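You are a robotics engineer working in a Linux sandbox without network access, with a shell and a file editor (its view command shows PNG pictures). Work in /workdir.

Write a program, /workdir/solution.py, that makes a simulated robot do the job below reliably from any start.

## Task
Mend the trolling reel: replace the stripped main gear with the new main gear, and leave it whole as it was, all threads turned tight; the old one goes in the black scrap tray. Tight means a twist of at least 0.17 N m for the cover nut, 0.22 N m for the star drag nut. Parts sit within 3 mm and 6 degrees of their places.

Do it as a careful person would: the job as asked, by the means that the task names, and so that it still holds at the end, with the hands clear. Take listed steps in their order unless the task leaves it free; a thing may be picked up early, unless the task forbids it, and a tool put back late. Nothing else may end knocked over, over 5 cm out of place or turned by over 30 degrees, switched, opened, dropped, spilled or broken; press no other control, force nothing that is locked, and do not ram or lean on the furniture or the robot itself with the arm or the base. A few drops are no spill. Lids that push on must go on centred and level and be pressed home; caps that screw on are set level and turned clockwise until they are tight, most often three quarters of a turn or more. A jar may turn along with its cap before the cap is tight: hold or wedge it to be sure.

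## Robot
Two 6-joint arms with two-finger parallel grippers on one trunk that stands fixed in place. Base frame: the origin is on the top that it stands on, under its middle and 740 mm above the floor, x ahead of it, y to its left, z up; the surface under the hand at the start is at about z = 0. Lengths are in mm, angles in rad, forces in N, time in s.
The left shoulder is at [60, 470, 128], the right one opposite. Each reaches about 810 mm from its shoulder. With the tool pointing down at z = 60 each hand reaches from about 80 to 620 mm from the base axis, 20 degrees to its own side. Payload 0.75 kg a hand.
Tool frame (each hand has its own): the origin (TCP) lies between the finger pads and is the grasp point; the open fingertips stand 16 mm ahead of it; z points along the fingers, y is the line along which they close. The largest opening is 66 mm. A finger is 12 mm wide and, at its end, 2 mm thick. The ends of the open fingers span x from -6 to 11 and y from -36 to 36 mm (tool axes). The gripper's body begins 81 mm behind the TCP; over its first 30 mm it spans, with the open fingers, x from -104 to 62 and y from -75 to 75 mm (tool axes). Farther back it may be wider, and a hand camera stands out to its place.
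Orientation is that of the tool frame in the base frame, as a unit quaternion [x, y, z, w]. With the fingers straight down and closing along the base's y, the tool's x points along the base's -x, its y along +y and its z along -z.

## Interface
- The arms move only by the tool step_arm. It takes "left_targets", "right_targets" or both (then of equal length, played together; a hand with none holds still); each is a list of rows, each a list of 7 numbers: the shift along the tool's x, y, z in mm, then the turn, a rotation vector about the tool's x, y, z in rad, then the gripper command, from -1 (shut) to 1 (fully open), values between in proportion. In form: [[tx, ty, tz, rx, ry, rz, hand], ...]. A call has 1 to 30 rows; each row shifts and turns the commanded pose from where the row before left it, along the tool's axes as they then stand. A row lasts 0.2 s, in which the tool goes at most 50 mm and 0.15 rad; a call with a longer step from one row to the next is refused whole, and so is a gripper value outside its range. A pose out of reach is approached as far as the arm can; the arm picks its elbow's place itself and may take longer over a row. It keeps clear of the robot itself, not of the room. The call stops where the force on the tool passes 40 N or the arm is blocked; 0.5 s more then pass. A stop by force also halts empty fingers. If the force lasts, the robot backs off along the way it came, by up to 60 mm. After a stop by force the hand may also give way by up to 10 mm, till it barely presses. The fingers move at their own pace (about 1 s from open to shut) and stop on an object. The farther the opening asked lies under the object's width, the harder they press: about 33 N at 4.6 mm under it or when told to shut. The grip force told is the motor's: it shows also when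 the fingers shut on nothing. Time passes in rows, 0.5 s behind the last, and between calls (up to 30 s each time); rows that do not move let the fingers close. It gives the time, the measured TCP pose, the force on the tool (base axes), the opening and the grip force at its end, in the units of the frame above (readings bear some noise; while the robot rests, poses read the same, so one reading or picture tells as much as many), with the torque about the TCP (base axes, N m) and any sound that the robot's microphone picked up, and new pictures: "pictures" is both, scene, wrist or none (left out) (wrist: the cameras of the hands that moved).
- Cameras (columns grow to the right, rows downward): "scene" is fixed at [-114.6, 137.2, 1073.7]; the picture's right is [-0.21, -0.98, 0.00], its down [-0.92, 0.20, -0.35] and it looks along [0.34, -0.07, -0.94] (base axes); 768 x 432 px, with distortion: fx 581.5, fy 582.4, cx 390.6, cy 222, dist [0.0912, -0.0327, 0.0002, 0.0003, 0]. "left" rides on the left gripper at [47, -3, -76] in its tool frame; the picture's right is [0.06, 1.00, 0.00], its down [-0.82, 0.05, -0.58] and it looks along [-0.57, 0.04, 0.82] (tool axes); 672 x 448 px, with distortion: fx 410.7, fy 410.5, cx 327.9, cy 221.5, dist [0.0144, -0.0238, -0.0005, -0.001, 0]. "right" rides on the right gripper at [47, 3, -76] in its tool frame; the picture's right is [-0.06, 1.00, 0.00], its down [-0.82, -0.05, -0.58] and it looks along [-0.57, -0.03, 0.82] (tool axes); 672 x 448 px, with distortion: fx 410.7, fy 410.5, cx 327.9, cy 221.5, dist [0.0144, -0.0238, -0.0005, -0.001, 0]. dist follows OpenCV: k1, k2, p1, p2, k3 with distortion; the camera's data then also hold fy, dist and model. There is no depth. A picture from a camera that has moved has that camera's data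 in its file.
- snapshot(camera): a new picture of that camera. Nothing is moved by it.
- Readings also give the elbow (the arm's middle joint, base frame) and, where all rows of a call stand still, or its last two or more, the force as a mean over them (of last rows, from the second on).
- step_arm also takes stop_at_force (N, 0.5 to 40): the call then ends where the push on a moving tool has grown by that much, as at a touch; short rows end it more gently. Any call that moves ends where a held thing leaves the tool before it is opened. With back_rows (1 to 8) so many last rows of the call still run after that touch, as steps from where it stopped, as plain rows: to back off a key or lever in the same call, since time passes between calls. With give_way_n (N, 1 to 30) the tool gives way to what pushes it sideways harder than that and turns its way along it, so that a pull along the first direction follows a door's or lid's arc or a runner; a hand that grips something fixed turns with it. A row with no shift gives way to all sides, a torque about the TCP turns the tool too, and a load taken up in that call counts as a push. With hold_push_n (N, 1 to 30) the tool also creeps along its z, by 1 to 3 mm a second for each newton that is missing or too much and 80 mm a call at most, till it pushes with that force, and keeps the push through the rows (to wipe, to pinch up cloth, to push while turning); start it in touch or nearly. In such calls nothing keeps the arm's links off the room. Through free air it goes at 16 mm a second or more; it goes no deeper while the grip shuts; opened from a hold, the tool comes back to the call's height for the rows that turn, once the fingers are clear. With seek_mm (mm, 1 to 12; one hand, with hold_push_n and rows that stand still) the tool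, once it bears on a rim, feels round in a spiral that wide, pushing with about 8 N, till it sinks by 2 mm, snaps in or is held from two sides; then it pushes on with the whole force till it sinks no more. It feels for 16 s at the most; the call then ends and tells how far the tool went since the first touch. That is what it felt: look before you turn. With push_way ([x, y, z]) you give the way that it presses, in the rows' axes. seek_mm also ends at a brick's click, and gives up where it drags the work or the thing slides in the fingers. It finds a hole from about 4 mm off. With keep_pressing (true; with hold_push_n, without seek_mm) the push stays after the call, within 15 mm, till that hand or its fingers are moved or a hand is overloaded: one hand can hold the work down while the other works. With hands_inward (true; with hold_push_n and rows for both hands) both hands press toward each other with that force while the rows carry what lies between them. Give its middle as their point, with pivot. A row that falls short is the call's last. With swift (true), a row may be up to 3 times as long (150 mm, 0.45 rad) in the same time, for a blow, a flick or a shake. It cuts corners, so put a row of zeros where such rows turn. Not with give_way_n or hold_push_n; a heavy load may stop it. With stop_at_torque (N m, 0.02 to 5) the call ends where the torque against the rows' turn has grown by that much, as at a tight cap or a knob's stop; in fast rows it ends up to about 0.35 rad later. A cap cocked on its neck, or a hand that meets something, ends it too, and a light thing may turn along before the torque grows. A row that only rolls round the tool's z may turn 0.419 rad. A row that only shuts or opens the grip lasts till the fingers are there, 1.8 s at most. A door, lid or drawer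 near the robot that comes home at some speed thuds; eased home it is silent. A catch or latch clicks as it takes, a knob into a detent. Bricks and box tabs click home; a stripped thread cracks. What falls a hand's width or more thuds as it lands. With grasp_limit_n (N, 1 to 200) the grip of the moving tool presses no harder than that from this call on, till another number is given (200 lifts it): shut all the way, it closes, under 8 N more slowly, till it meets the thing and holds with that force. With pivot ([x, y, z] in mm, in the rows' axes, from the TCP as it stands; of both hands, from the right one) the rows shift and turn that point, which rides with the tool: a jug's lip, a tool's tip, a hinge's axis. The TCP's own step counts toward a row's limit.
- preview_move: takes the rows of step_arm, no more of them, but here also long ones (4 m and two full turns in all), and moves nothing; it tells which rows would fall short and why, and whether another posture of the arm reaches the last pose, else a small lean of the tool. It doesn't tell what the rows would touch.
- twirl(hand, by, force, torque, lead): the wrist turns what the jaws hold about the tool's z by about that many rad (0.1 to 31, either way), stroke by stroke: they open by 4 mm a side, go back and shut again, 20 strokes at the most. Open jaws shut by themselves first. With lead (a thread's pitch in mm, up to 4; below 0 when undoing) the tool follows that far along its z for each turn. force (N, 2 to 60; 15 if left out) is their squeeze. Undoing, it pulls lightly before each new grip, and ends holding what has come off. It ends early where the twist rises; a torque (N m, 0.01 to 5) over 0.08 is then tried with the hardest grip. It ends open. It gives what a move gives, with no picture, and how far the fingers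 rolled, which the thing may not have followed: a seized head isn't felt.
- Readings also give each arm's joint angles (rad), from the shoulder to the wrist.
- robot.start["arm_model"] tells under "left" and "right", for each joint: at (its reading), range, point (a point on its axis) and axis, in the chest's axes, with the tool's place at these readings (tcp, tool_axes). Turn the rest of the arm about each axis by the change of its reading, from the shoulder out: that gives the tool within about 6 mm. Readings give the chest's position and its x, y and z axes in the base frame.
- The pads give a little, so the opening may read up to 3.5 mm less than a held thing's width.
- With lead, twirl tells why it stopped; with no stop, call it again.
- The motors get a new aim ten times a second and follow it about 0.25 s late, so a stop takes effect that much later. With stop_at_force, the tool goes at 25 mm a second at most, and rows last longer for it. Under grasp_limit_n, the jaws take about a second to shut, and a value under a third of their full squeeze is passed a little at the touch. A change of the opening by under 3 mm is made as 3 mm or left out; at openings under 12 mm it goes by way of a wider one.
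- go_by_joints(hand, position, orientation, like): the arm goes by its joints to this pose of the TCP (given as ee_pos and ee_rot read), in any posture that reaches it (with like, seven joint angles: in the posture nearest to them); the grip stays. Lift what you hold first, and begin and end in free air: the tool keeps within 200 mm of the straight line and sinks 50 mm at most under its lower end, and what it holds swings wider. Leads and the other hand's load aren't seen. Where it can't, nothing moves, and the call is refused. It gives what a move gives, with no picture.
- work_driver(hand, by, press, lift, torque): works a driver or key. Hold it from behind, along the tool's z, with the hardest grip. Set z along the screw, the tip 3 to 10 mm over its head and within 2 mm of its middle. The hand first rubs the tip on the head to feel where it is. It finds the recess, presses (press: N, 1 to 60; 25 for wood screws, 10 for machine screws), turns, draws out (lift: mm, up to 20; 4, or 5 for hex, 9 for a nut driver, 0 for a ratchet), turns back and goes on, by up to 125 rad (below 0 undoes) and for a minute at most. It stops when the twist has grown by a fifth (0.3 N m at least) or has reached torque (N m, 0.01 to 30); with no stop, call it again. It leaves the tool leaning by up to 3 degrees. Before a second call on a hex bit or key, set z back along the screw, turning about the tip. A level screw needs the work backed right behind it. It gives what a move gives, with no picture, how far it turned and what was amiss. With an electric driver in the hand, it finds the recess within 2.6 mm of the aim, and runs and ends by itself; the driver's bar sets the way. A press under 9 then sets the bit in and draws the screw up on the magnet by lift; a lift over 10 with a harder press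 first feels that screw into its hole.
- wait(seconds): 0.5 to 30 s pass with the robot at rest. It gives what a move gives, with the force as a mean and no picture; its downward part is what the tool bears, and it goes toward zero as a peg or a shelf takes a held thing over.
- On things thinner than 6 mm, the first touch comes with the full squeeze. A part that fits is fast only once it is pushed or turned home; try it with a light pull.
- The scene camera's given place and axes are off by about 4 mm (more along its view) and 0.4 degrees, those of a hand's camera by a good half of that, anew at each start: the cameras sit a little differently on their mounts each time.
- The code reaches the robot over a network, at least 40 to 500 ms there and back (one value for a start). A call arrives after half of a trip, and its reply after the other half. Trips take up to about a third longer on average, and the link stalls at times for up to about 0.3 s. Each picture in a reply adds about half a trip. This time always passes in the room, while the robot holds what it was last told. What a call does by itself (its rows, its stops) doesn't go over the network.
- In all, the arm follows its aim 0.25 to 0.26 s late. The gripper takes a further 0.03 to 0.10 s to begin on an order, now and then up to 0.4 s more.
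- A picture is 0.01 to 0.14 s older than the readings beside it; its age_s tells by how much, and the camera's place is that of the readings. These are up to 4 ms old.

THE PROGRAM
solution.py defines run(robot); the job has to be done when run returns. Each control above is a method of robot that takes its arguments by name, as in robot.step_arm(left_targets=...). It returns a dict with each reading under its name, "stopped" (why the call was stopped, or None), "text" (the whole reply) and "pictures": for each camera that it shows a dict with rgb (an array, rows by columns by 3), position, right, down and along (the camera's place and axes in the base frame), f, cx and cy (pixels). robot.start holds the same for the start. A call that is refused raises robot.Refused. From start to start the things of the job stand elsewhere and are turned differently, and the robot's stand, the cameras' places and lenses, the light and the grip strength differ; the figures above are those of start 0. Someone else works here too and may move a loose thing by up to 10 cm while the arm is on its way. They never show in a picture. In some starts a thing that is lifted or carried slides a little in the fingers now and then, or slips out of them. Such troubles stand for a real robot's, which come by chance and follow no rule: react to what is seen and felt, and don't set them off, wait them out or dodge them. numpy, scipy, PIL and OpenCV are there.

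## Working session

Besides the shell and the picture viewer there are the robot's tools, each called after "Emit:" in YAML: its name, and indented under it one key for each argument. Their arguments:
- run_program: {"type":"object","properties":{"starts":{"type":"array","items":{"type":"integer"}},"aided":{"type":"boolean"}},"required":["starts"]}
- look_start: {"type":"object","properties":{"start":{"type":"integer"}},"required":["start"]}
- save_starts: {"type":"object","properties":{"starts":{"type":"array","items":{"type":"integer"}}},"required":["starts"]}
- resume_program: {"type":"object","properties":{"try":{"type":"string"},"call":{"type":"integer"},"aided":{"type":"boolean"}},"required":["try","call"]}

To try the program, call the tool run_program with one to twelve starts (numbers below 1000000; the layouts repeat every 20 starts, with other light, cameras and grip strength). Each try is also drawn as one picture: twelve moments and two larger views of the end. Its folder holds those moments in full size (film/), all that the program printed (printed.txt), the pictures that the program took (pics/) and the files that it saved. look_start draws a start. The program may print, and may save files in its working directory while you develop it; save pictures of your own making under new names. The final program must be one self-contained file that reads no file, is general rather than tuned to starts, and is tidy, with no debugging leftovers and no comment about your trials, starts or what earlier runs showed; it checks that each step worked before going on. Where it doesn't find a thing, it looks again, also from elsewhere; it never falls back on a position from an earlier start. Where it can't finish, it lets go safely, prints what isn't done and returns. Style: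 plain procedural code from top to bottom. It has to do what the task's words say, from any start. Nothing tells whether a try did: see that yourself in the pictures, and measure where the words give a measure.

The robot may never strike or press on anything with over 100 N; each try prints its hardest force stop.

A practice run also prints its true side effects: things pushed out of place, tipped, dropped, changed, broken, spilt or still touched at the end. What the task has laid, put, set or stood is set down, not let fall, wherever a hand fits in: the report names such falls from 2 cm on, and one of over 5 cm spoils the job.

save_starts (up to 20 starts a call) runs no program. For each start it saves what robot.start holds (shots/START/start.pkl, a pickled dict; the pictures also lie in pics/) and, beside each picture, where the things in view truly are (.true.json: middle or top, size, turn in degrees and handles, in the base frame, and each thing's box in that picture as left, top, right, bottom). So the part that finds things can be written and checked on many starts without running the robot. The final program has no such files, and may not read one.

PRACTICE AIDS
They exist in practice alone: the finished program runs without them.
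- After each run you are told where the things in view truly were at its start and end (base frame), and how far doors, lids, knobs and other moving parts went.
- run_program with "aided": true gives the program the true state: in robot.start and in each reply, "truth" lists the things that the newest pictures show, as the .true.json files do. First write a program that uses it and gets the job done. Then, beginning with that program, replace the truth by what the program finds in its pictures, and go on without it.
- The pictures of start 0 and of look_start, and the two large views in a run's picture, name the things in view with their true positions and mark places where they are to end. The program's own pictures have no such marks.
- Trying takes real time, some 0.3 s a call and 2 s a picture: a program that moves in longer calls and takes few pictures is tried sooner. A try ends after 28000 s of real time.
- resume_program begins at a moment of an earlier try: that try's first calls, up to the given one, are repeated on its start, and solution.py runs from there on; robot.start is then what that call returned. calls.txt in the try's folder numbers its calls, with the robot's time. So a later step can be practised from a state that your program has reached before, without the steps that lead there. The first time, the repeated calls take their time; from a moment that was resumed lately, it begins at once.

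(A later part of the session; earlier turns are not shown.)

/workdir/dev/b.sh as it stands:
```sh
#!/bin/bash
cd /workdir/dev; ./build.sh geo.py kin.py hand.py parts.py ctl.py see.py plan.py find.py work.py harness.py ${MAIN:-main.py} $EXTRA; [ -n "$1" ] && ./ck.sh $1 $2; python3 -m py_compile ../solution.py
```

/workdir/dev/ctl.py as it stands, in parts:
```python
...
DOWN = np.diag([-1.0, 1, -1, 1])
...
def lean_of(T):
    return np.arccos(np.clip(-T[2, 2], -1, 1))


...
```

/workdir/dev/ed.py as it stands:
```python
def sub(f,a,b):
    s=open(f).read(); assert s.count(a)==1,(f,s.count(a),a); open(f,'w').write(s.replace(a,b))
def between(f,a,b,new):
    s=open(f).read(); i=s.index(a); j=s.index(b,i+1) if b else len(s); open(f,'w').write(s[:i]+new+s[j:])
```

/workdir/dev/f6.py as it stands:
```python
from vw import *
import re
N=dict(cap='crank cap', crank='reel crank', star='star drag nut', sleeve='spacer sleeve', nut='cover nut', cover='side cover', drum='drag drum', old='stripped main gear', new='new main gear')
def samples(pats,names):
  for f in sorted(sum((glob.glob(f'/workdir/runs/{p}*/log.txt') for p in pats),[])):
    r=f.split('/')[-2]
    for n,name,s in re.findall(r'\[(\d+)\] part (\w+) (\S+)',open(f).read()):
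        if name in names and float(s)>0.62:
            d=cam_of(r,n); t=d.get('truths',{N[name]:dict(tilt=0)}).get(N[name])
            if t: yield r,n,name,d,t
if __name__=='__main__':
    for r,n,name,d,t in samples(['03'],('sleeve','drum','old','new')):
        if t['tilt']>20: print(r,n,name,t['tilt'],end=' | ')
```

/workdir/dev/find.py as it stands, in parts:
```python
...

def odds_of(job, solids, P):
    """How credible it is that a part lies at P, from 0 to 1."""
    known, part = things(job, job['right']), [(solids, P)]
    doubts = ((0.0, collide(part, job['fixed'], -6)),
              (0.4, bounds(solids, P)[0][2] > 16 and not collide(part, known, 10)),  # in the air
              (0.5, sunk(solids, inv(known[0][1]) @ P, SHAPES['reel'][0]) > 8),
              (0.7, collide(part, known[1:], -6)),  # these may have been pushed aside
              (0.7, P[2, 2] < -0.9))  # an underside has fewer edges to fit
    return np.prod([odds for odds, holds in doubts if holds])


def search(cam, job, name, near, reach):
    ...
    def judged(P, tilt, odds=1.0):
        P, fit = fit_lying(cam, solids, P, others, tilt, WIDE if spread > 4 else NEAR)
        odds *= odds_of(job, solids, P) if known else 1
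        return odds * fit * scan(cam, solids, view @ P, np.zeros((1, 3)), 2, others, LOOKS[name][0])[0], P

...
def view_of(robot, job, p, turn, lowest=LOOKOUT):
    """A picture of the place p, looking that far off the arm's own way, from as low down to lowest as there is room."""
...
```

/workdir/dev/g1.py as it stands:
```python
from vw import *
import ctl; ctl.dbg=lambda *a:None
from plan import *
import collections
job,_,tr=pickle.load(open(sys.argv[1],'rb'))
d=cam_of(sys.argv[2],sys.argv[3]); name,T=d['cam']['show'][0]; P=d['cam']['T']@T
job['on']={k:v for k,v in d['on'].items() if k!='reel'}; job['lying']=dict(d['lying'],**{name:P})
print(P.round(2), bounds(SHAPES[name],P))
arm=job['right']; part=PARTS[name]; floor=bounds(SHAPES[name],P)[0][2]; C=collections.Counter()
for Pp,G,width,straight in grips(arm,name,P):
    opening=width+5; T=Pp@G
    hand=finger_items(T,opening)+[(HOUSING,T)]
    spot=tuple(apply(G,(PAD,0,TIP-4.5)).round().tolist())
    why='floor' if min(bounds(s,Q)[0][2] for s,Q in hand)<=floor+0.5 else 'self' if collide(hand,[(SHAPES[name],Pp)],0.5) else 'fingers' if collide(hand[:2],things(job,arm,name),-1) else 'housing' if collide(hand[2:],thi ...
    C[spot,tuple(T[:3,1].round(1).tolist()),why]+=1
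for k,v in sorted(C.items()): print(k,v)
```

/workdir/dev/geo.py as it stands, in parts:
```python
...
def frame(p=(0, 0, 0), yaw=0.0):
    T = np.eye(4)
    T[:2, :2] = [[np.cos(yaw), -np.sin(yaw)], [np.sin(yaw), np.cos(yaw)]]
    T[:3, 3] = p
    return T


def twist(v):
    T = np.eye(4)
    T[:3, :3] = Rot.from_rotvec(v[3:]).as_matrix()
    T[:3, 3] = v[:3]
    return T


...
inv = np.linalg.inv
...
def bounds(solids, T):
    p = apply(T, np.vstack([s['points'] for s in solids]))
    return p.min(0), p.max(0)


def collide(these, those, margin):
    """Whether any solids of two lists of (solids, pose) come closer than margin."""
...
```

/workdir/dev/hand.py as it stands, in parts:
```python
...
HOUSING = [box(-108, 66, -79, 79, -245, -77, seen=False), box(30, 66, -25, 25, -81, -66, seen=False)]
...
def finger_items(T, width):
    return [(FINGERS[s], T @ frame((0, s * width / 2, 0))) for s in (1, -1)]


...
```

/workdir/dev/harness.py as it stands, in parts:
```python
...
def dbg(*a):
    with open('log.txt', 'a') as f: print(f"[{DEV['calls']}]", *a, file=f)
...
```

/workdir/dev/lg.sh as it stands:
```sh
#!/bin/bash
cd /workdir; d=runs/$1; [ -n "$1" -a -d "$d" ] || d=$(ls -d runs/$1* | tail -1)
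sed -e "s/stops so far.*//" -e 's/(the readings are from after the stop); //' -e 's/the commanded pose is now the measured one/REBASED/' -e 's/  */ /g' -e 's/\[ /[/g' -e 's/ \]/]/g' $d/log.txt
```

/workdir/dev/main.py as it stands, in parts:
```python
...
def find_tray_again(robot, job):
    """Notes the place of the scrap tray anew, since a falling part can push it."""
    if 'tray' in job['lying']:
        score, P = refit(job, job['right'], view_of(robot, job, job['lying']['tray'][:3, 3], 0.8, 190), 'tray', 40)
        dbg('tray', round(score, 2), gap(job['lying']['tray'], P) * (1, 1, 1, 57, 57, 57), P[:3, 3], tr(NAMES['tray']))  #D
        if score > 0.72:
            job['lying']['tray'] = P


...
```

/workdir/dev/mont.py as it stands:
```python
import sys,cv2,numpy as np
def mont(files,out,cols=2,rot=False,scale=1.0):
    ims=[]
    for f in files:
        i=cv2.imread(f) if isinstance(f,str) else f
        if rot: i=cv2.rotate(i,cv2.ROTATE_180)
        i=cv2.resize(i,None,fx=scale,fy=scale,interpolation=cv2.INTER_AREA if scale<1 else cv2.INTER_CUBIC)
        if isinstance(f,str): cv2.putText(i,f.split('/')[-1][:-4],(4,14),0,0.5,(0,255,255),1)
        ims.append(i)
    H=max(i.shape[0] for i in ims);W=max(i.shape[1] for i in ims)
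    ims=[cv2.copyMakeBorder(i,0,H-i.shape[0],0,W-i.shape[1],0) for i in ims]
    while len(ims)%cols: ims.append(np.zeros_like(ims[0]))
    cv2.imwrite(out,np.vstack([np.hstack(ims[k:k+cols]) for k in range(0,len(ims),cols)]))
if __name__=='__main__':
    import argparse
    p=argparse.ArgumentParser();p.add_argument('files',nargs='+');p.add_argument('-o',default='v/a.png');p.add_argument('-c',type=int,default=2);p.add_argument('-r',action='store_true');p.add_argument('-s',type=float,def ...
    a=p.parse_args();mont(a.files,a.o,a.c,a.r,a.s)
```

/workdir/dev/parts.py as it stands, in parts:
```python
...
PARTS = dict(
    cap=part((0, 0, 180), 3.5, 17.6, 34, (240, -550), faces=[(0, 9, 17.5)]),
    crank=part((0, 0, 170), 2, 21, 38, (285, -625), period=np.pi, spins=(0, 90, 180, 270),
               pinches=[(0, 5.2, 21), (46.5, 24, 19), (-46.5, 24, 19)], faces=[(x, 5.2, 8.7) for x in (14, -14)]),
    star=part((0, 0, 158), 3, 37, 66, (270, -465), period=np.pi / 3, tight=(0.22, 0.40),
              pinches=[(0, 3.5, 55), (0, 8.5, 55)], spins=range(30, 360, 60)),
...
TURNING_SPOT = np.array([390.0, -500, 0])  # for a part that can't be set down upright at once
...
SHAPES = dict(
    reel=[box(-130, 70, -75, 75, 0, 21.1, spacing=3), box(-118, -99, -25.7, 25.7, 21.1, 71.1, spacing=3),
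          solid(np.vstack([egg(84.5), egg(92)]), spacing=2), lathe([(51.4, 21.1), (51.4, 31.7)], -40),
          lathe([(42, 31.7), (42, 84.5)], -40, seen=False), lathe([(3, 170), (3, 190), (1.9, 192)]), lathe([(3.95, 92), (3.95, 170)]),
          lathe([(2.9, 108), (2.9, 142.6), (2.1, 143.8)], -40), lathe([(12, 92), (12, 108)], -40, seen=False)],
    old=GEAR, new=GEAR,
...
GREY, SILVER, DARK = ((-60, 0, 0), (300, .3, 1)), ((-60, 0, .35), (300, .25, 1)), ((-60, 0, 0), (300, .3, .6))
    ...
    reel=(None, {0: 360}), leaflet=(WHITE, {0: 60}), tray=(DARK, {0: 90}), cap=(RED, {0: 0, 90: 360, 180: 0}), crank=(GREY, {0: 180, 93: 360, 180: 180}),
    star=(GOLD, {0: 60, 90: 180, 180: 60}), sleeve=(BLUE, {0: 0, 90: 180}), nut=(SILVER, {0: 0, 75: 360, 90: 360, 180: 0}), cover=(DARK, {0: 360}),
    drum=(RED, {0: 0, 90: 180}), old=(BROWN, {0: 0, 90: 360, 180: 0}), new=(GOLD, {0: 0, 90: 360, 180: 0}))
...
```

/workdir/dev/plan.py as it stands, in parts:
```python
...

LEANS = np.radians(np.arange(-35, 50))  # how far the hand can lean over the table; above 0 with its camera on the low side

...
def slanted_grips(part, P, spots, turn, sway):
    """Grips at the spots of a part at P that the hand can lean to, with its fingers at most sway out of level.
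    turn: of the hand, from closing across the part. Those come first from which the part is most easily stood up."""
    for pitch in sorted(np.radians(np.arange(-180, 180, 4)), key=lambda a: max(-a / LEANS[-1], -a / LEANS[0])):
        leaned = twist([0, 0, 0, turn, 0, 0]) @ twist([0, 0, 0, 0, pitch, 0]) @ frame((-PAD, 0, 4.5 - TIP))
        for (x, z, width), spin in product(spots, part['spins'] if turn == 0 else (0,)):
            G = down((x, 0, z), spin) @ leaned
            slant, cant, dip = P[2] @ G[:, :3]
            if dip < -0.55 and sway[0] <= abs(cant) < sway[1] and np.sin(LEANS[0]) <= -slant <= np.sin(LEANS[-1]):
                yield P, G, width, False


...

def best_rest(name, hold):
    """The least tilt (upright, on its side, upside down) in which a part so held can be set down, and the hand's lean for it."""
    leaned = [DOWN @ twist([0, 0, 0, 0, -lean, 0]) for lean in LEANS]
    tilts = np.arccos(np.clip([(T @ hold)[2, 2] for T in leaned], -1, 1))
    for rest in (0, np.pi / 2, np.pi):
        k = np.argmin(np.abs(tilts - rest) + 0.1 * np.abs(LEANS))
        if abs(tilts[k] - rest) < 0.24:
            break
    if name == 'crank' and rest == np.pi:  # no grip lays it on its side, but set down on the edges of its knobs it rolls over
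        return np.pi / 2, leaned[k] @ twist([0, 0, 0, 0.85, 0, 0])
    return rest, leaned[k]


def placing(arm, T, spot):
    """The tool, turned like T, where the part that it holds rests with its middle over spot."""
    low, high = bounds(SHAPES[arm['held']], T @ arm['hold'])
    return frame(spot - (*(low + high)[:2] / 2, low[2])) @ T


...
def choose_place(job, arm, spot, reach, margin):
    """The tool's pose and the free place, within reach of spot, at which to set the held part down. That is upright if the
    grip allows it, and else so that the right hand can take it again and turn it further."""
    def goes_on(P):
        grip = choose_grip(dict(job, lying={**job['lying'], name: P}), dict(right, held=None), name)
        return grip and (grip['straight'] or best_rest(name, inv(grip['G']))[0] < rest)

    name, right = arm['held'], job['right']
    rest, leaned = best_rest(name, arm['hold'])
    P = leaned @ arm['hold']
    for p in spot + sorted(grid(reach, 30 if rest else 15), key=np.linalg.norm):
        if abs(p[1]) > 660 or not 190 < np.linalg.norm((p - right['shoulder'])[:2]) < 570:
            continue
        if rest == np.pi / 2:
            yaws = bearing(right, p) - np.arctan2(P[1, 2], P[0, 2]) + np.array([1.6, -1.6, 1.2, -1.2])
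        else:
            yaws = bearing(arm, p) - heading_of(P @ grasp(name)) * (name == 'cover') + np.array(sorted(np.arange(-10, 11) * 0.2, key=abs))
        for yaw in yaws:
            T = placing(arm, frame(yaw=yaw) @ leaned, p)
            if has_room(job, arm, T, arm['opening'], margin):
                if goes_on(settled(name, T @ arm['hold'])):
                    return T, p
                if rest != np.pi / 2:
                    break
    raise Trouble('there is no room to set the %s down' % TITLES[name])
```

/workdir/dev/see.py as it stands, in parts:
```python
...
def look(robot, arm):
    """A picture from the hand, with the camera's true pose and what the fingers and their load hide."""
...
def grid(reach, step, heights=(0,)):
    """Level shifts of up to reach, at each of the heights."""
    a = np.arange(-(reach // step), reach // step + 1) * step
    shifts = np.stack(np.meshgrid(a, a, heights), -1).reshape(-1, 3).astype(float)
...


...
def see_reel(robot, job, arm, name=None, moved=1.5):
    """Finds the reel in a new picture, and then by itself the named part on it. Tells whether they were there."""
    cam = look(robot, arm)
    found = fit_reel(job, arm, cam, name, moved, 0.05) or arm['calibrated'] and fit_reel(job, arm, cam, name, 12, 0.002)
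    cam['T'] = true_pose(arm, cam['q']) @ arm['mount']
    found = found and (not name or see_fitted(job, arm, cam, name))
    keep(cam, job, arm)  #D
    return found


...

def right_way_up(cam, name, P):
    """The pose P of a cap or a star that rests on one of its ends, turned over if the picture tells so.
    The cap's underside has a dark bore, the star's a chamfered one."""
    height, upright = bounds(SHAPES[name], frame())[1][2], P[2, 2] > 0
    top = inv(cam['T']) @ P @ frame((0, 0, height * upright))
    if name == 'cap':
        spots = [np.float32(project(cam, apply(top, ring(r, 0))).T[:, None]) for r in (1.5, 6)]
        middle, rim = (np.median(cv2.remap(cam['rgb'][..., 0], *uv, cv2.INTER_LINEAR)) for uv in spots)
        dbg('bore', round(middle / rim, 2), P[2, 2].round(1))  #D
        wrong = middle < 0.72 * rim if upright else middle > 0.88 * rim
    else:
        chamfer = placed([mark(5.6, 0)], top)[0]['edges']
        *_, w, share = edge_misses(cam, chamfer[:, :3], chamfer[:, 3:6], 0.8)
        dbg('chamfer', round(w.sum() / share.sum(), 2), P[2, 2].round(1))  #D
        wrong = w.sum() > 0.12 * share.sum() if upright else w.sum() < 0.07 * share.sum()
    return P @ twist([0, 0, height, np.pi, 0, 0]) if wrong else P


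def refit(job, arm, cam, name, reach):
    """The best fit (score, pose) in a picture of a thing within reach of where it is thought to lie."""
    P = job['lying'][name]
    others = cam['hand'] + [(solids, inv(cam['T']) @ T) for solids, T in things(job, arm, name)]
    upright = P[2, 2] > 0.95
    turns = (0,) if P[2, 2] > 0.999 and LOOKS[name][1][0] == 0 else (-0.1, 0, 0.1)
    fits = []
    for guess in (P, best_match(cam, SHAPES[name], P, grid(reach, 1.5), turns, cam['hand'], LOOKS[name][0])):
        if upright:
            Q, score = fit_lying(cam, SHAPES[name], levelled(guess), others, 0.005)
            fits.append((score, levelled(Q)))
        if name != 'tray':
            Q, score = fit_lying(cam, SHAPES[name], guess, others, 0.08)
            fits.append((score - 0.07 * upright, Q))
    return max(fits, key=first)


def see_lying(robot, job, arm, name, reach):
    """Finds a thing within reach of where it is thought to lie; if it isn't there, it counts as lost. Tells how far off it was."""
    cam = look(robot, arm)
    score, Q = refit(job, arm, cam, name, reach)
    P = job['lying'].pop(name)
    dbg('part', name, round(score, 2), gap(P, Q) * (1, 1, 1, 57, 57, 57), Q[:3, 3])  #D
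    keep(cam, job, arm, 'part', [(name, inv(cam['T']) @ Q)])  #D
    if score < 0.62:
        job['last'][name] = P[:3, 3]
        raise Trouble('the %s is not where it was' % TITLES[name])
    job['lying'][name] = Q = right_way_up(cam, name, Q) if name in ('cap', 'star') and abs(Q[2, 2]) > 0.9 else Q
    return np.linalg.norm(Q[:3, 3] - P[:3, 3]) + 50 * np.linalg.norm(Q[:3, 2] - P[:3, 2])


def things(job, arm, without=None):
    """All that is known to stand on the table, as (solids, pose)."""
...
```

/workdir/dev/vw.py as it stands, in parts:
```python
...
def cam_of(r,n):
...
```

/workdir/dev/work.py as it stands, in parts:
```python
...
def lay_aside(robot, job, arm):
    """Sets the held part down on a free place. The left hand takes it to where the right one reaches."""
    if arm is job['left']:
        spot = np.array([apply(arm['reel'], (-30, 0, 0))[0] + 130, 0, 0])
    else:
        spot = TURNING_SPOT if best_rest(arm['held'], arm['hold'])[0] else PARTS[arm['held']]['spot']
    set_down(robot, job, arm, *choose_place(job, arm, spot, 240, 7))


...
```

View /workdir/v/a.png

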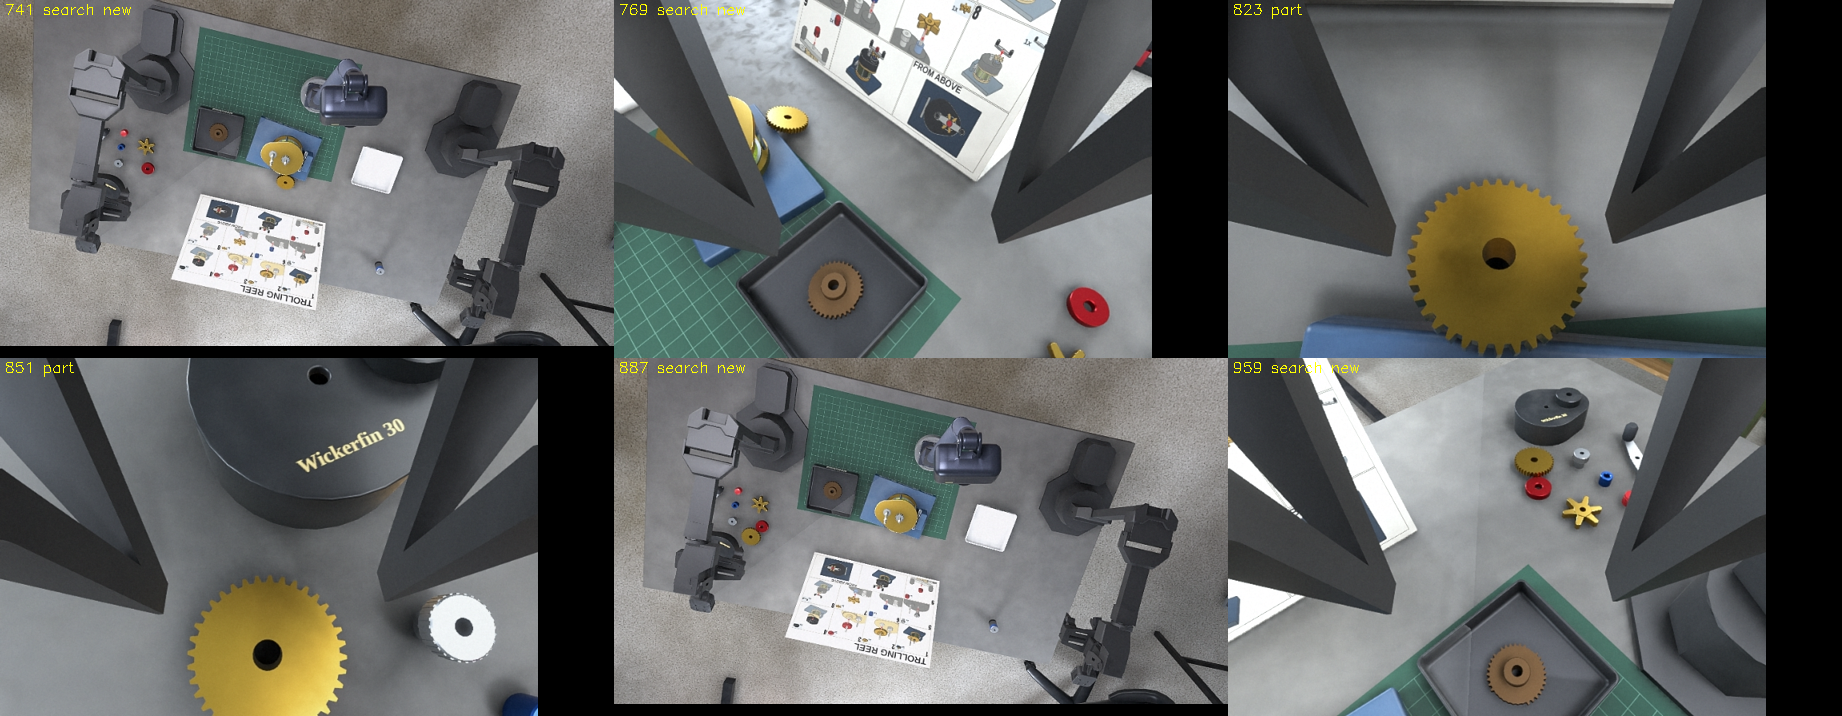

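```bash
cd /workdir/dev; ./lg.sh 036_start130 | awk -F'[][]' '$2>=1035' | grep -E "search nut 0.[2-9]|LOCATED|GRIP|part |set |TROUB|grip nut" | sed -e 's/; cpu.*//' | cut -c1-135 | head -44; ./lg.sh 036_start131 | awk -F'[][]' '$2>=514' | grep -E "search nut|LOCATED|tray" | cut -c1-135 | head; ./lg.sh 036_start129 | grep -A14 "SABOTAGE cover" | cut -c1-135
```

```text
[1035] TROUBLE the cover nut has slipped from the fingers [197.1 -62.06 240.36]
[1073] search nut 0.35 [243. -168. 25.] 179; 0.31 [240. -164. 0.] 3; 0.23 [253. -178. 7.] 72
[1076] search nut 0.37 [247. -167. -2.] 3; 0.27 [247. -165. 26.] 178; 0.15 [244. -146. 7.] 73
[1076] LOCATED nut [247.25 -166.6 -1.91] [0.01 -0.06 1.] truth ([238.0, -171.0, 13.0], 82.0, 180)
[1076] GRIP right nut False lean -4.0 33.0
[1078] part nut 0.65 [-0.31 3.77 -5.59 0. 0. -0.42] [246.94 -162.83 -7.5]
[1081] part nut 0.61 [0.08 -0.25 -1.48 0. 0. -0.43] [247.03 -163.08 -8.98]
[1081] TROUBLE the cover nut is not where it was [248.22 -169.53 47.47]
[1101] search nut 0.45 [244. -168. -1.] 2; 0.30 [246. -165. 25.] 177; 0.20 [245. -147. 7.] 72
[1104] search nut 0.33 [247. -167. -2.] 3; 0.28 [247. -165. 26.] 178; 0.15 [251. -147. 8.] 73
[1108] search nut 0.37 [243. -166. -3.] 2; 0.32 [245. -165. 27.] 178; 0.12 [257. -160. 13.] 98
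[1108] LOCATED nut [243.31 -165.63 -2.67] [-0.04 -0.01 1.] truth ([238.0, -171.0, 13.0], 82.0, 180)
[1108] GRIP right nut False lean -8.0 33.0
[1112] part nut 0.65 [3.96 1.99 -5.58 0. 0. -0.25] [247.27 -163.64 -8.25]
[1115] part nut 0.68 [0.32 0.06 -2.54 0. 0. -0.28] [247.59 -163.58 -10.79]
[1117] grip nut pad [246.6 -163.3 3.9] z [-2. 7.6] lag [-0.2 1.3 0.2 0.3 -0.1 -0.] w 22.9 F [1.8 1.3 7.3] [-0.17 -0.03 0.04] roll 2.2
[1138] set nut -7.5
[1142] part nut 0.67 [0.92 0.25 -3.6 0. 0. 0.11] [339.6 -548.74 -12.59]
[1142] GRIP right nut True lean -0.0 33.0
[1144] part nut 0.59 [-0.67 0.03 1.62 0. 0. -0.25] [338.93 -548.71 -10.96]
[1144] TROUBLE the cover nut is not where it was [343.19 -549.45 76.88]
[1164] search nut 0.43 [336. -545. -0.] 1; 0.32 [340. -547. 25.] 179; 0.16 [357. -545. 7.] 72
[1166] search nut 0.29 [337. -549. -2.] 2; 0.25 [339. -549. 27.] 178; 0.10 [356. -555. 9.] 72
[1168] search nut 0.25 [338. -546. -3.] 1; 0.23 [339. -549. 27.] 178; 0.10 [330. -563. 9.] 70
[1170] search nut 0.27 [339. -549. 27.] 178; 0.27 [337. -547. -2.] 1; 0.11 [352. -563. 6.] 73
[1180] search nut 0.44 [341. -549. -0.] 2; 0.31 [342. -545. 25.] 178; 0.18 [341. -527. 7.] 72
[1182] search nut 0.45 [337. -542. -0.] 0; 0.30 [336. -547. 25.] 179; 0.18 [331. -556. 13.] 93
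[1185] search nut 0.39 [343. -547. 0.] 1; 0.23 [340. -544. 26.] 179; 0.16 [327. -539. 7.] 73
[1195] search nut 0.39 [327. -552. 0.] 1; 0.35 [332. -558. 25.] 179; 0.30 [337. -570. 8.] 75
[1199] search nut 0.28 [517. 330. 11.] 10; 0.11 [510. 339. 14.] 86; 0.09 [507. 336. 14.] 89
[1226] search nut 0.42 [334. -546. -0.] 2; 0.31 [339. -547. 25.] 178; 0.21 [352. -552. 7.] 73
[1231] search nut 0.21 [339. 595. 15.] 101; 0.11 [346. 556. 8.] 74; 0.11 [359. 572. 8.] 75
[1276] search nut 0.44 [339. -549. -0.] 1; 0.30 [342. -546. 25.] 178; 0.19 [354. -533. 7.] 73
[1308] search nut 0.43 [335. -543. -0.] 1; 0.27 [335. -548. 25.] 179; 0.18 [336. -561. 7.] 73
[1311] LOCATED nut [337.25 -549.39 -1.91] [-0.03 -0.04 1.] truth ([324.0, -555.0, 13.0], 142.0, 180)
[1312] GRIP right nut True lean -0.0 33.0
[1314] part nut 0.62 [0.4 1.33 -2.98 0. 0. 0.47] [337.65 -548.06 -4.9]
[1318] part nut 0.5 [0.18 -0.73 -2.03 0. 0. 0.1] [337.83 -548.8 -6.93]
[1318] TROUBLE the cover nut is not where it was [340.66 -548.94 50.74]
[1338] search nut 0.42 [335. -545. -0.] 1; 0.34 [340. -547. 25.] 179; 0.20 [357. -545. 7.] 73
[1340] search nut 0.29 [338. -549. -4.] 2; 0.28 [339. -549. 27.] 178; 0.10 [357. -553. 7.] 73
[1342] search nut 0.27 [339. -549. 26.] 178; 0.25 [337. -546. -3.] 0; 0.11 [348. -565. 10.] 87
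[1344] search nut 0.28 [339. -549. 27.] 178; 0.27 [337. -547. -3.] 2; 0.12 [350. -564. 7.] 73
[1347] search nut 0.42 [342. -549. -0.] 2; 0.29 [342. -545. 25.] 177; 0.16 [334. -531. 7.] 72
[530] tray 0.86 [-0.75 -5.8 -1.02 0. 0. -1.55] [199.07 -188.17 -3.28] ([191.0, -187.0, 15.0], -97.0, 0)
[533] search nut 0.29 [235. -87. 12.] 90; 0.29 [233. -87. 12.] 90; 0.19 [195. -86. 12.] 89; cpu 93
[536] search nut 0.41 [234. -84. 11.] 98; 0.28 [213. -120. 11.] 88; 0.18 [248. -113. 11.] 78; cpu 95
[536] LOCATED nut [233.72 -83.64 10.74] [-0.53 -0.84 -0.14] truth ([219.0, -95.0, 12.0], -32.0, 90)
[562] tray 0.87 [-0.57 0.03 -0.7 0. 0. 0.11] [198.49 -188.14 -3.98] ([191.0, -187.0, 15.0], -97.0, 0)
[578] tray 0.87 [-0.06 0.54 -0.19 0. 0. -0.05] [198.43 -187.6 -4.17] ([191.0, -187.0, 15.0], -97.0, 0)
[594] tray 0.87 [-0.06 -0.17 -0.22 0. 0. -0.01] [198.37 -187.77 -4.38] ([191.0, -187.0, 15.0], -97.0, 0)
[610] tray 0.87 [-0.41 -0.08 -0.09 0. 0. -0.] [197.97 -187.85 -4.47] ([191.0, -187.0, 15.0], -97.0, 0)
[626] tray 0.87 [0.74 0.98 0.22 0. 0. 0.19] [198.71 -186.87 -4.26] ([191.0, -187.0, 15.0], -97.0, 0)
[829] SABOTAGE cover [163.9, -3.5, 264.8]
[829] STOP pad [7.7 4.1 251.9] z [0.4 -0.6] lag [268.5 -617.6 0.1 0.3 1.8 -15.1] w 56.8 F [-1.9 -8. -4.2] [0.1 -0.06 0.01] roll 1.4
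[829] TROUBLE the side cover has slipped from the fingers [160.27 -0.72 268.82]
[840] see None 0 0.28 [-0.99 6.2 -3.91 -2.58 -2.48 1.28]
[840] see None 24 0.27 [-13.86 6.45 20.23 1.24 -1.09 -9.08]
[840] see None 0 0.2 [3.62 2.85 8.32 -0.06 0.03 0.77]
[840] see None 24 0.3 [-9.59 9.16 21.31 -0.04 -0.07 -8.97]
[842] search reel 0.14 [153. 9. -2.] 0; 0.08 [24. -12. -1.] 0; 0.07 [24. -11. -1.] 0; cpu 147
[844] search reel 0.13 [152. 7. -0.] 0; 0.07 [-8. -1. -1.] 0; 0.06 [25. 45. -0.] 0; cpu 152
[845] search reel 0.13 [152. 7. 0.] 0; 0.06 [-13. -21. 0.] 0; 0.06 [48. -95. -1.] 0; cpu 157
[847] search reel 0.07 [78. -85. -1.] 0; 0.06 [90. -99. -2.] 0; 0.06 [31. -49. -2.] 0; cpu 161
[850] search reel 0.34 [158. 10. -2.] 0; 0.34 [158. 10. -2.] 0; 0.33 [157. 10. -2.] 0; cpu 177
[852] tray 0.86 [-0.45 0.44 -0.06 0. 0. 0.14] [145.89 -227.5 -3.09] ([146.0, -231.0, 15.0], -92.0, 0)
[855] search cover 0.07 [197. 43. 91.] 0; 0.06 [194. 46. 92.] 4; 0.06 [198. 37. 104.] 0; cpu 183
[857] search cover 0.07 [136. -8. 112.] 3; 0.05 [141. -11. 120.] 4; 0.00 [25. 15. 0.] 1; cpu 189
```

```bash
cd /workdir/dev; python3 vw.py 036_start130:1076 036_start130:1115 036_start130:1168 036_start131:536 036_start129:840 036_start129:845 -c 3 -s 0.8
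```

```text
(no output)
```

View /workdir/v/a.png

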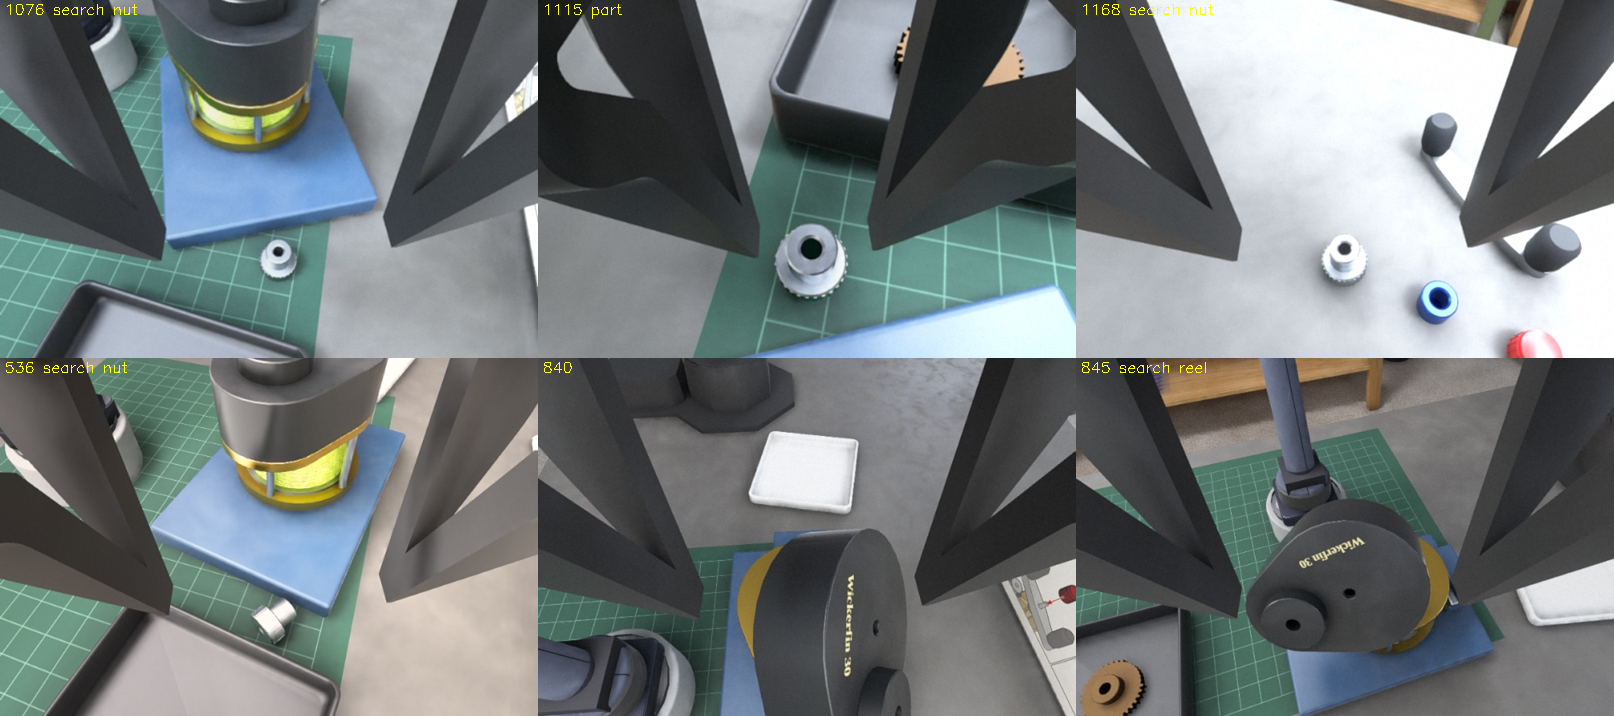

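```bash
cd /workdir/dev; ls ../runs/036_start131/ck_* | tail -1; python3 g1.py $(ls ../runs/036_start131/ck_* | tail -1) 036_start131 536
```

```text
../runs/036_start131/ck_0344.pkl
[[  0.85  -0.07  -0.53 233.72]
 [ -0.53  -0.13  -0.84 -83.64]
 [ -0.01   0.99  -0.14  10.74]
 [  0.     0.     0.     1.  ]] (array([ 210.32, -111.12,   -4.73]), array([240.16, -79.47,  20.46]))
((-0.0, -0.0, 6.0), (-0.8, 0.4, 0.5), 'fingers') 6
((0.0, -0.0, 6.0), (-0.8, 0.4, 0.5), 'floor') 7
((0.0, 0.0, 6.0), (-0.8, 0.4, 0.5), 'self') 10
((0.0, 0.0, 6.0), (-0.8, 0.5, -0.2), 'fingers') 8
((-0.0, 0.0, 6.0), (-0.8, 0.5, -0.2), 'self') 14
((-0.0, 0.0, 6.0), (-0.8, 0.5, 0.0), 'fingers') 8
((0.0, 0.0, 6.0), (-0.8, 0.5, 0.0), 'self') 13
((0.0, 0.0, 6.0), (-0.8, 0.5, 0.3), 'fingers') 8
((0.0, 0.0, 6.0), (-0.8, 0.5, 0.3), 'self') 14
((0.0, -0.0, 6.0), (-0.7, 0.5, -0.5), 'fingers') 6
((0.0, 0.0, 6.0), (-0.7, 0.5, -0.5), 'floor') 6
((0.0, 0.0, 6.0), (-0.7, 0.5, -0.5), 'self') 11
((0.0, 0.0, 6.0), (0.7, -0.5, 0.5), 'fingers') 11
((0.0, 0.0, 6.0), (0.7, -0.5, 0.5), 'floor') 5
((0.0, 0.0, 6.0), (0.7, -0.5, 0.5), 'self') 7
((0.0, 0.0, 6.0), (0.8, -0.5, -0.3), 'fingers') 13
((0.0, 0.0, 6.0), (0.8, -0.5, -0.3), 'self') 9
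((-0.0, 0.0, 6.0), (0.8, -0.5, -0.0), 'fingers') 12
((0.0, 0.0, 6.0), (0.8, -0.5, -0.0), 'self') 9
((0.0, 0.0, 6.0), (0.8, -0.5, 0.2), 'fingers') 13
((0.0, 0.0, 6.0), (0.8, -0.5, 0.2), 'self') 9
((0.0, 0.0, 6.0), (0.8, -0.4, -0.5), 'fingers') 10
((0.0, 0.0, 6.0), (0.8, -0.4, -0.5), 'floor') 7
((0.0, 0.0, 6.0), (0.8, -0.4, -0.5), 'self') 6
((0.0, 0.0, 12.0), (-0.5, -0.8, -0.1), 'fingers') 22
((0.0, 0.0, 12.0), (0.5, 0.8, 0.1), 'fingers') 21
((0.0, 0.0, 20.0), (-0.8, 0.4, 0.5), 'fingers') 6
((0.0, -0.0, 20.0), (-0.8, 0.4, 0.5), 'floor') 17
((-0.0, 0.0, 20.0), (-0.8, 0.5, -0.2), 'fingers') 22
((0.0, 0.0, 20.0), (-0.8, 0.5, 0.0), 'fingers') 21
((0.0, -0.0, 20.0), (-0.8, 0.5, 0.3), 'fingers') 21
((0.0, 0.0, 20.0), (-0.8, 0.5, 0.3), 'floor') 1
((0.0, 0.0, 20.0), (-0.7, 0.5, -0.5), 'fingers') 9
((0.0, 0.0, 20.0), (-0.7, 0.5, -0.5), 'floor') 14
((-0.0, 0.0, 20.0), (0.7, -0.5, 0.5), 'fingers') 9
((0.0, 0.0, 20.0), (0.7, -0.5, 0.5), 'floor') 14
((0.0, 0.0, 20.0), (0.8, -0.5, -0.3), 'fingers') 22
((0.0, 0.0, 20.0), (0.8, -0.5, -0.0), 'fingers') 21
((0.0, 0.0, 20.0), (0.8, -0.5, 0.2), 'fingers') 22
((0.0, 0.0, 20.0), (0.8, -0.4, -0.5), 'fingers') 7
((0.0, 0.0, 20.0), (0.8, -0.4, -0.5), 'floor') 16
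```

```bash
cd /workdir/dev; python3 - <<'E'
from ed import *
# the lean when setting down
between('plan.py','def best_rest(','def placing(','''def best_rest(name, hold):
    """The best way (UPRIGHT, ON_SIDE, UPSIDE_DOWN) in which a part so held can be set down, and the hand's lean for it."""
    leaned = [DOWN @ twist([0, 0, 0, 0, -lean, 0]) for lean in np.radians(np.arange(-45, 63))]
    leaned = [T for T in leaned if bounds(HOUSING, T)[0][2] > bounds(SHAPES[name], T @ hold)[0][2] + 8]
    tilts = np.arccos(np.clip([(T @ hold)[2, 2] for T in leaned], -1, 1))
    on_side = 1.37 if name in ('old', 'new') else np.pi / 2  # a gear on its rim tends to fall toward its hub
    for rest, tilt in ((UPRIGHT, 0), (ON_SIDE, on_side), (UPSIDE_DOWN, np.pi)):
        k = np.argmin(np.abs(tilts - tilt) + [0.1 * lean_of(T) for T in leaned])
        if abs(tilts[k] - tilt) < 0.24:
            break
    if name == 'crank' and rest == UPSIDE_DOWN:  # no grip lays it on its side, but set down on the edges of its knobs it rolls over
        return ON_SIDE, leaned[k] @ twist([0, 0, 0, 0.85, 0, 0])
    return rest, leaned[k]


''')
sub('plan.py',"        if rest == np.pi / 2:","        if rest == ON_SIDE:")
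sub('plan.py',"if rest != np.pi / 2:","if rest != ON_SIDE:")
sub('plan.py',"grid(reach, 30 if rest else 15)","grid(reach, 15 if rest == UPRIGHT else 30)")
sub('plan.py',"LEANS = np.radians(np.arange(-35, 50))  # how far the hand can lean over the table; above 0 with its camera on the low side",
 "LEANS = np.radians([-35, 49])  # how far the hand can lean when it grips; above 0 with its camera on the low side\nUPRIGHT, ON_SIDE, UPSIDE_DOWN = range(3)")
s=open('plan.py').read().replace('LEANS[-1]','LEANS[1]'); open('plan.py','w').write(s)
sub('work.py',"spot = TURNING_SPOT if best_rest(arm['held'], arm['hold'])[0] else PARTS[arm['held']]['spot']","spot = PARTS[arm['held']]['spot'] if best_rest(arm['held'], arm['hold'])[0] == UPRIGHT else TURNING_SPOT")
sub('parts.py',"cover=(DARK, {0: 360})","cover=(DARK, {0: 360, 28: 360, -28: 360})")
E
cat c5.py; grep -n "hypot(\*off" find.py
```

```text
from c4 import *
from find import resting
from collections import Counter
rng=np.random.default_rng(int(sys.argv[1])); order='cap crank star sleeve nut cover drum old'.split()
tally=Counter(); t00=time.time()
for it in range(int(sys.argv[2])):
    n=rng.integers(20); job=mkjob(n); r,l=job['right'],job['left']
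    name=rng.choice(sys.argv[3:] or ['cap','crank','sleeve','nut','cap','crank','sleeve','nut','drum','star','old','cover'])
    for m in order[:order.index(name)]: job['on'].pop(m); job['lying'][m]=frame(PARTS[m]['spot'])
    job['on'].pop(name)
    tilt=rng.choice(list(LOOKS[name][1])); zone=rng.choice(['reel','way','park'])
    while True:
        c={'reel':r['reel'][:3,3],'way':r['reel'][:3,3]+rng.uniform()*(PARTS[name]['spot']-r['reel'][:3,3]),'park':PARTS[name]['spot']}[zone]
        p=c+(*rng.normal(size=2)*(80 if zone=='reel' else 35),0)
        R=resting(SHAPES[name],np.radians(tilt),rng.uniform(0,TURN)); P=None
        for z in (0,4.2,21.3,92.2,130.2):
            Q=frame(p+(0,0,z))@R
            if not collide([(SHAPES[name],Q)],things(job,r)+job['fixed'],0.05):
                dot=[(([lathe([(1,-1),(1,1)])]),frame(p+(0,0,z)))]
                if z==0 or collide(dot,things(job,r),0): P=Q
                break
        if P is not None and np.linalg.norm(p[:2]-(20,-20))>65: break
    job['lying'][name]=P; trace=[]; t0=time.time(); res='loop'
    for k in range(5):
        at(r,down((300,-470,300),0)); at(l,down((300,470,300),0))
        g=choose_grip(job,r,name); arm=r
        if g is None: g=choose_grip(job,l,name); arm=l
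        if g is None: res='nogrip'; break
        trace.append(arm['side'][0]+'%d'%np.degrees(np.arcsin(-(g['P']@g['G'])[2,0])))
        if g['straight'] and arm is r: res='ok'; break
        take(job,arm,name,g); c=apply(l['reel'],(-30,0,0))
        try: T,q=put(job,arm,PARTS[name]['spot'] if arm is r else np.array([c[0]+130,0,0]),240,7)
        except Trouble: res='noplace'; break
        P2=job['lying'][name]; tl=np.degrees(np.arccos(np.clip(P2[2,2],-1,1))); trace.append('>%d'%tl)
        job['lying'][name]=frame((0,0,-bounds(SHAPES[name],P2)[0][2]))@P2
    tally[zone,res,k]+=1
    if res!='ok' or it<10 or time.time()-t0>30: print(n,name,tilt,zone,(inv(r['reel'])@P)[:3,3].round(),P[:3,3].round(),res,*trace,'%.0fs'%(time.time()-t0),flush=True)
    if time.time()-t00>480: break
print(sorted((str(k[0]),k[1],k[2],v) for k,v in tally.items()))
213:    if name in PARTS and np.hypot(*off[:2]) < 5 and off[2] > -5 and on[2, 2] > 0.93:
```

```bash
cd /workdir/dev; python3 - <<'E'
from ed import *
sub('see.py','''def refit(job, arm, cam, name, reach):
    """The best fit (score, pose) in a picture of a thing within reach of where it is thought to lie."""
    P = job['lying'][name]
''','''def refit(job, arm, cam, name, P, reach):
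    """The best fit (score, pose) in a picture of a thing that lies within reach of P."""
''')
sub('see.py','''    cam = look(robot, arm)
    score, Q = refit(job, arm, cam, name, reach)
    P = job['lying'].pop(name)
''','''    cam, P = look(robot, arm), job['lying'].pop(name)
    score, Q = refit(job, arm, cam, name, P, reach)
    if name == 'nut' and abs(P[2, 2]) > 0.9:
        other = refit(job, arm, cam, name, turned_over(name, P), reach)
        dbg('nutway', round(score, 2), round(other[0], 2))  #D
        score, Q = other if other[0] > score + 0.04 else (score, Q)
''')
sub('see.py',"    if score < 0.62:\n        job['last']","    if score < 0.62 or in_the_air(job, SHAPES[name], Q):\n        job['last']")
sub('see.py','''def right_way_up(''','''def turned_over(name, P):
    return P @ twist([0, 0, bounds(SHAPES[name], frame())[1][2], np.pi, 0, 0])


def in_the_air(job, solids, P):
    """Whether a thing at P would rest neither on the table nor on anything known."""
    return bounds(solids, P)[0][2] > 12 and not collide([(solids, P)], things(job, job['right']), 10)


def right_way_up(''')
sub('see.py','''    height, upright = bounds(SHAPES[name], frame())[1][2], P[2, 2] > 0
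    top = inv(cam['T']) @ P @ frame((0, 0, height * upright))
''','''    upright = P[2, 2] > 0
    top = inv(cam['T']) @ (turned_over(name, P) if upright else P)
''')
sub('see.py',"return P @ twist([0, 0, height, np.pi, 0, 0]) if wrong else P","return turned_over(name, P) if wrong else P")
sub('main.py','''        score, P = refit(job, job['right'], view_of(robot, job, job['lying']['tray'][:3, 3], 0.8, 190), 'tray', 40)
''','''        P = job['lying']['tray']
        score, P = refit(job, job['right'], view_of(robot, job, P[:3, 3], 0.8, 190), 'tray', P, 40)
''')
sub('find.py','def odds_of(job, solids, P):','def odds_of(job, name, solids, P):')
sub('find.py','odds_of(job, solids, P) if','odds_of(job, name, solids, P) if')
sub('find.py',"(0.4, bounds(solids, P)[0][2] > 16 and not collide(part, known, 10)),  # in the air","(0.4, in_the_air(job, solids, P)),")
sub('find.py',"(0.7, P[2, 2] < -0.9))","(0.7, P[2, 2] < -0.9 and name != 'nut'))")
E
cat > s6.py <<'E'
# nut way-up and heights in all saved close looks
from f6 import *
import see; see.dbg=lambda *a:None
from s1 import setup
import multiprocessing as mp
def one(a):
    r,n,name,tilt=a; d=cam_of(r,n); c=d['cam']; P=c['T']@c['show'][0][1]
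    c['hand']=finger_items(inv(d['mount']),d['width'])
    job=dict(on={k:v for k,v in d['on'].items() if k!='reel'},lying=d['lying'],right=dict(reel=d['reel']))
    low=bounds(SHAPES[name],P)[0][2]; air=in_the_air(job,SHAPES[name],P)
    if name=='nut' and abs(P[2,2])>0.9:
        return r,n,name,tilt,low,air,P[2,2],refit(job,job['right'],c,name,P,6)[0],refit(job,job['right'],c,name,turned_over(name,P),6)[0]
    return r,n,name,tilt,low,air
L=[(r,n,name,t['tilt']) for r,n,name,d,t in samples(['033','034','035','036'],list(N))]
out=mp.Pool(2).map(one,L,8)
for k in N:
    z=np.sort([o[4] for o in out if o[2]==k]); print(k,len(z),z[:3].round(),np.percentile(z,[5,50,95]).round(1),z[-6:].round(),[o[:2] for o in out if o[2]==k and o[5]])
nut=[o for o in out if len(o)>6]
ok=np.array([o[7:] for o in nut if (o[3]<90)==(o[6]>0)]); print('right way',len(ok),np.sort(ok[:,1]-ok[:,0])[-8:].round(2),np.sort(ok[:,0])[:5].round(2))
print([(o[0],o[1],round(o[7],2),round(o[8],2)) for o in nut if (o[3]<90)!=(o[6]>0)])
E
export OMP_NUM_THREADS=1; time python3 s6.py
```

```text
cap 60 [-2. -2. -2.] [-1.8  0.2  1.5] [1. 1. 1. 2. 2. 2.] []
crank 116 [-4. -4. -3.] [-2.7 -0.1  2.3] [ 2.  3.  3.  7. 23. 23.] []
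star 114 [-3. -3. -3.] [-2.6 -0.1  3.9] [4. 4. 5. 5. 5. 5.] []
sleeve 46 [-5. -5. -4.] [-4.2 -1.9  0.3] [-0.  0.  0.  0.  0.  1.] []
nut 90 [-13. -11. -10.] [ -8.4  -0.6 142.5] [142. 143. 144. 144. 170. 171.] [('034_start118', '730'), ('034_start118', '732'), ('034_start118', '735'), ('036_start130', '1491'), ('036_start130', '1493'), ('036_start130', '1495')]
cover 52 [-4. -3. -3.] [ -2.8  -0.3 104. ] [  4. 103. 104. 104. 105. 112.] []
drum 51 [-3. -3. -3.] [-2.7  0.1  2.4] [ 2.  2.  2.  2. 30. 30.] []
old 35 [-5. -4. -4.] [-4.1  0.2  4.1] [3. 3. 4. 4. 4. 5.] []
new 81 [-4. -4. -3.] [-2.7 -0.7  3.1] [3. 3. 4. 4. 5. 5.] []
right way 63 [-0.27 -0.27 -0.27 -0.27 -0.27 -0.27 -0.25 -0.23] [0.67 0.68 0.7  0.7  0.7 ]
[('036_start130', '1078', np.float64(0.68), np.float64(0.8)), ('036_start130', '1112', np.float64(0.69), np.float64(0.82)), ('036_start130', '1115', np.float64(0.66), np.float64(0.76)), ('036_start130', '1142', np.float64(0.68), np.float64(0.8)), ('036_start130', '1491', np.float64(0.68), np.float64(0.41)), ('036_start130', '1493', np.float64(0.73), np.float64(0.42)), ('036_start130', '1495', np.float64(0.72), np.float64(0.39))]
real	0m22.716s
user	0m29.615s
sys	0m1.594s
```

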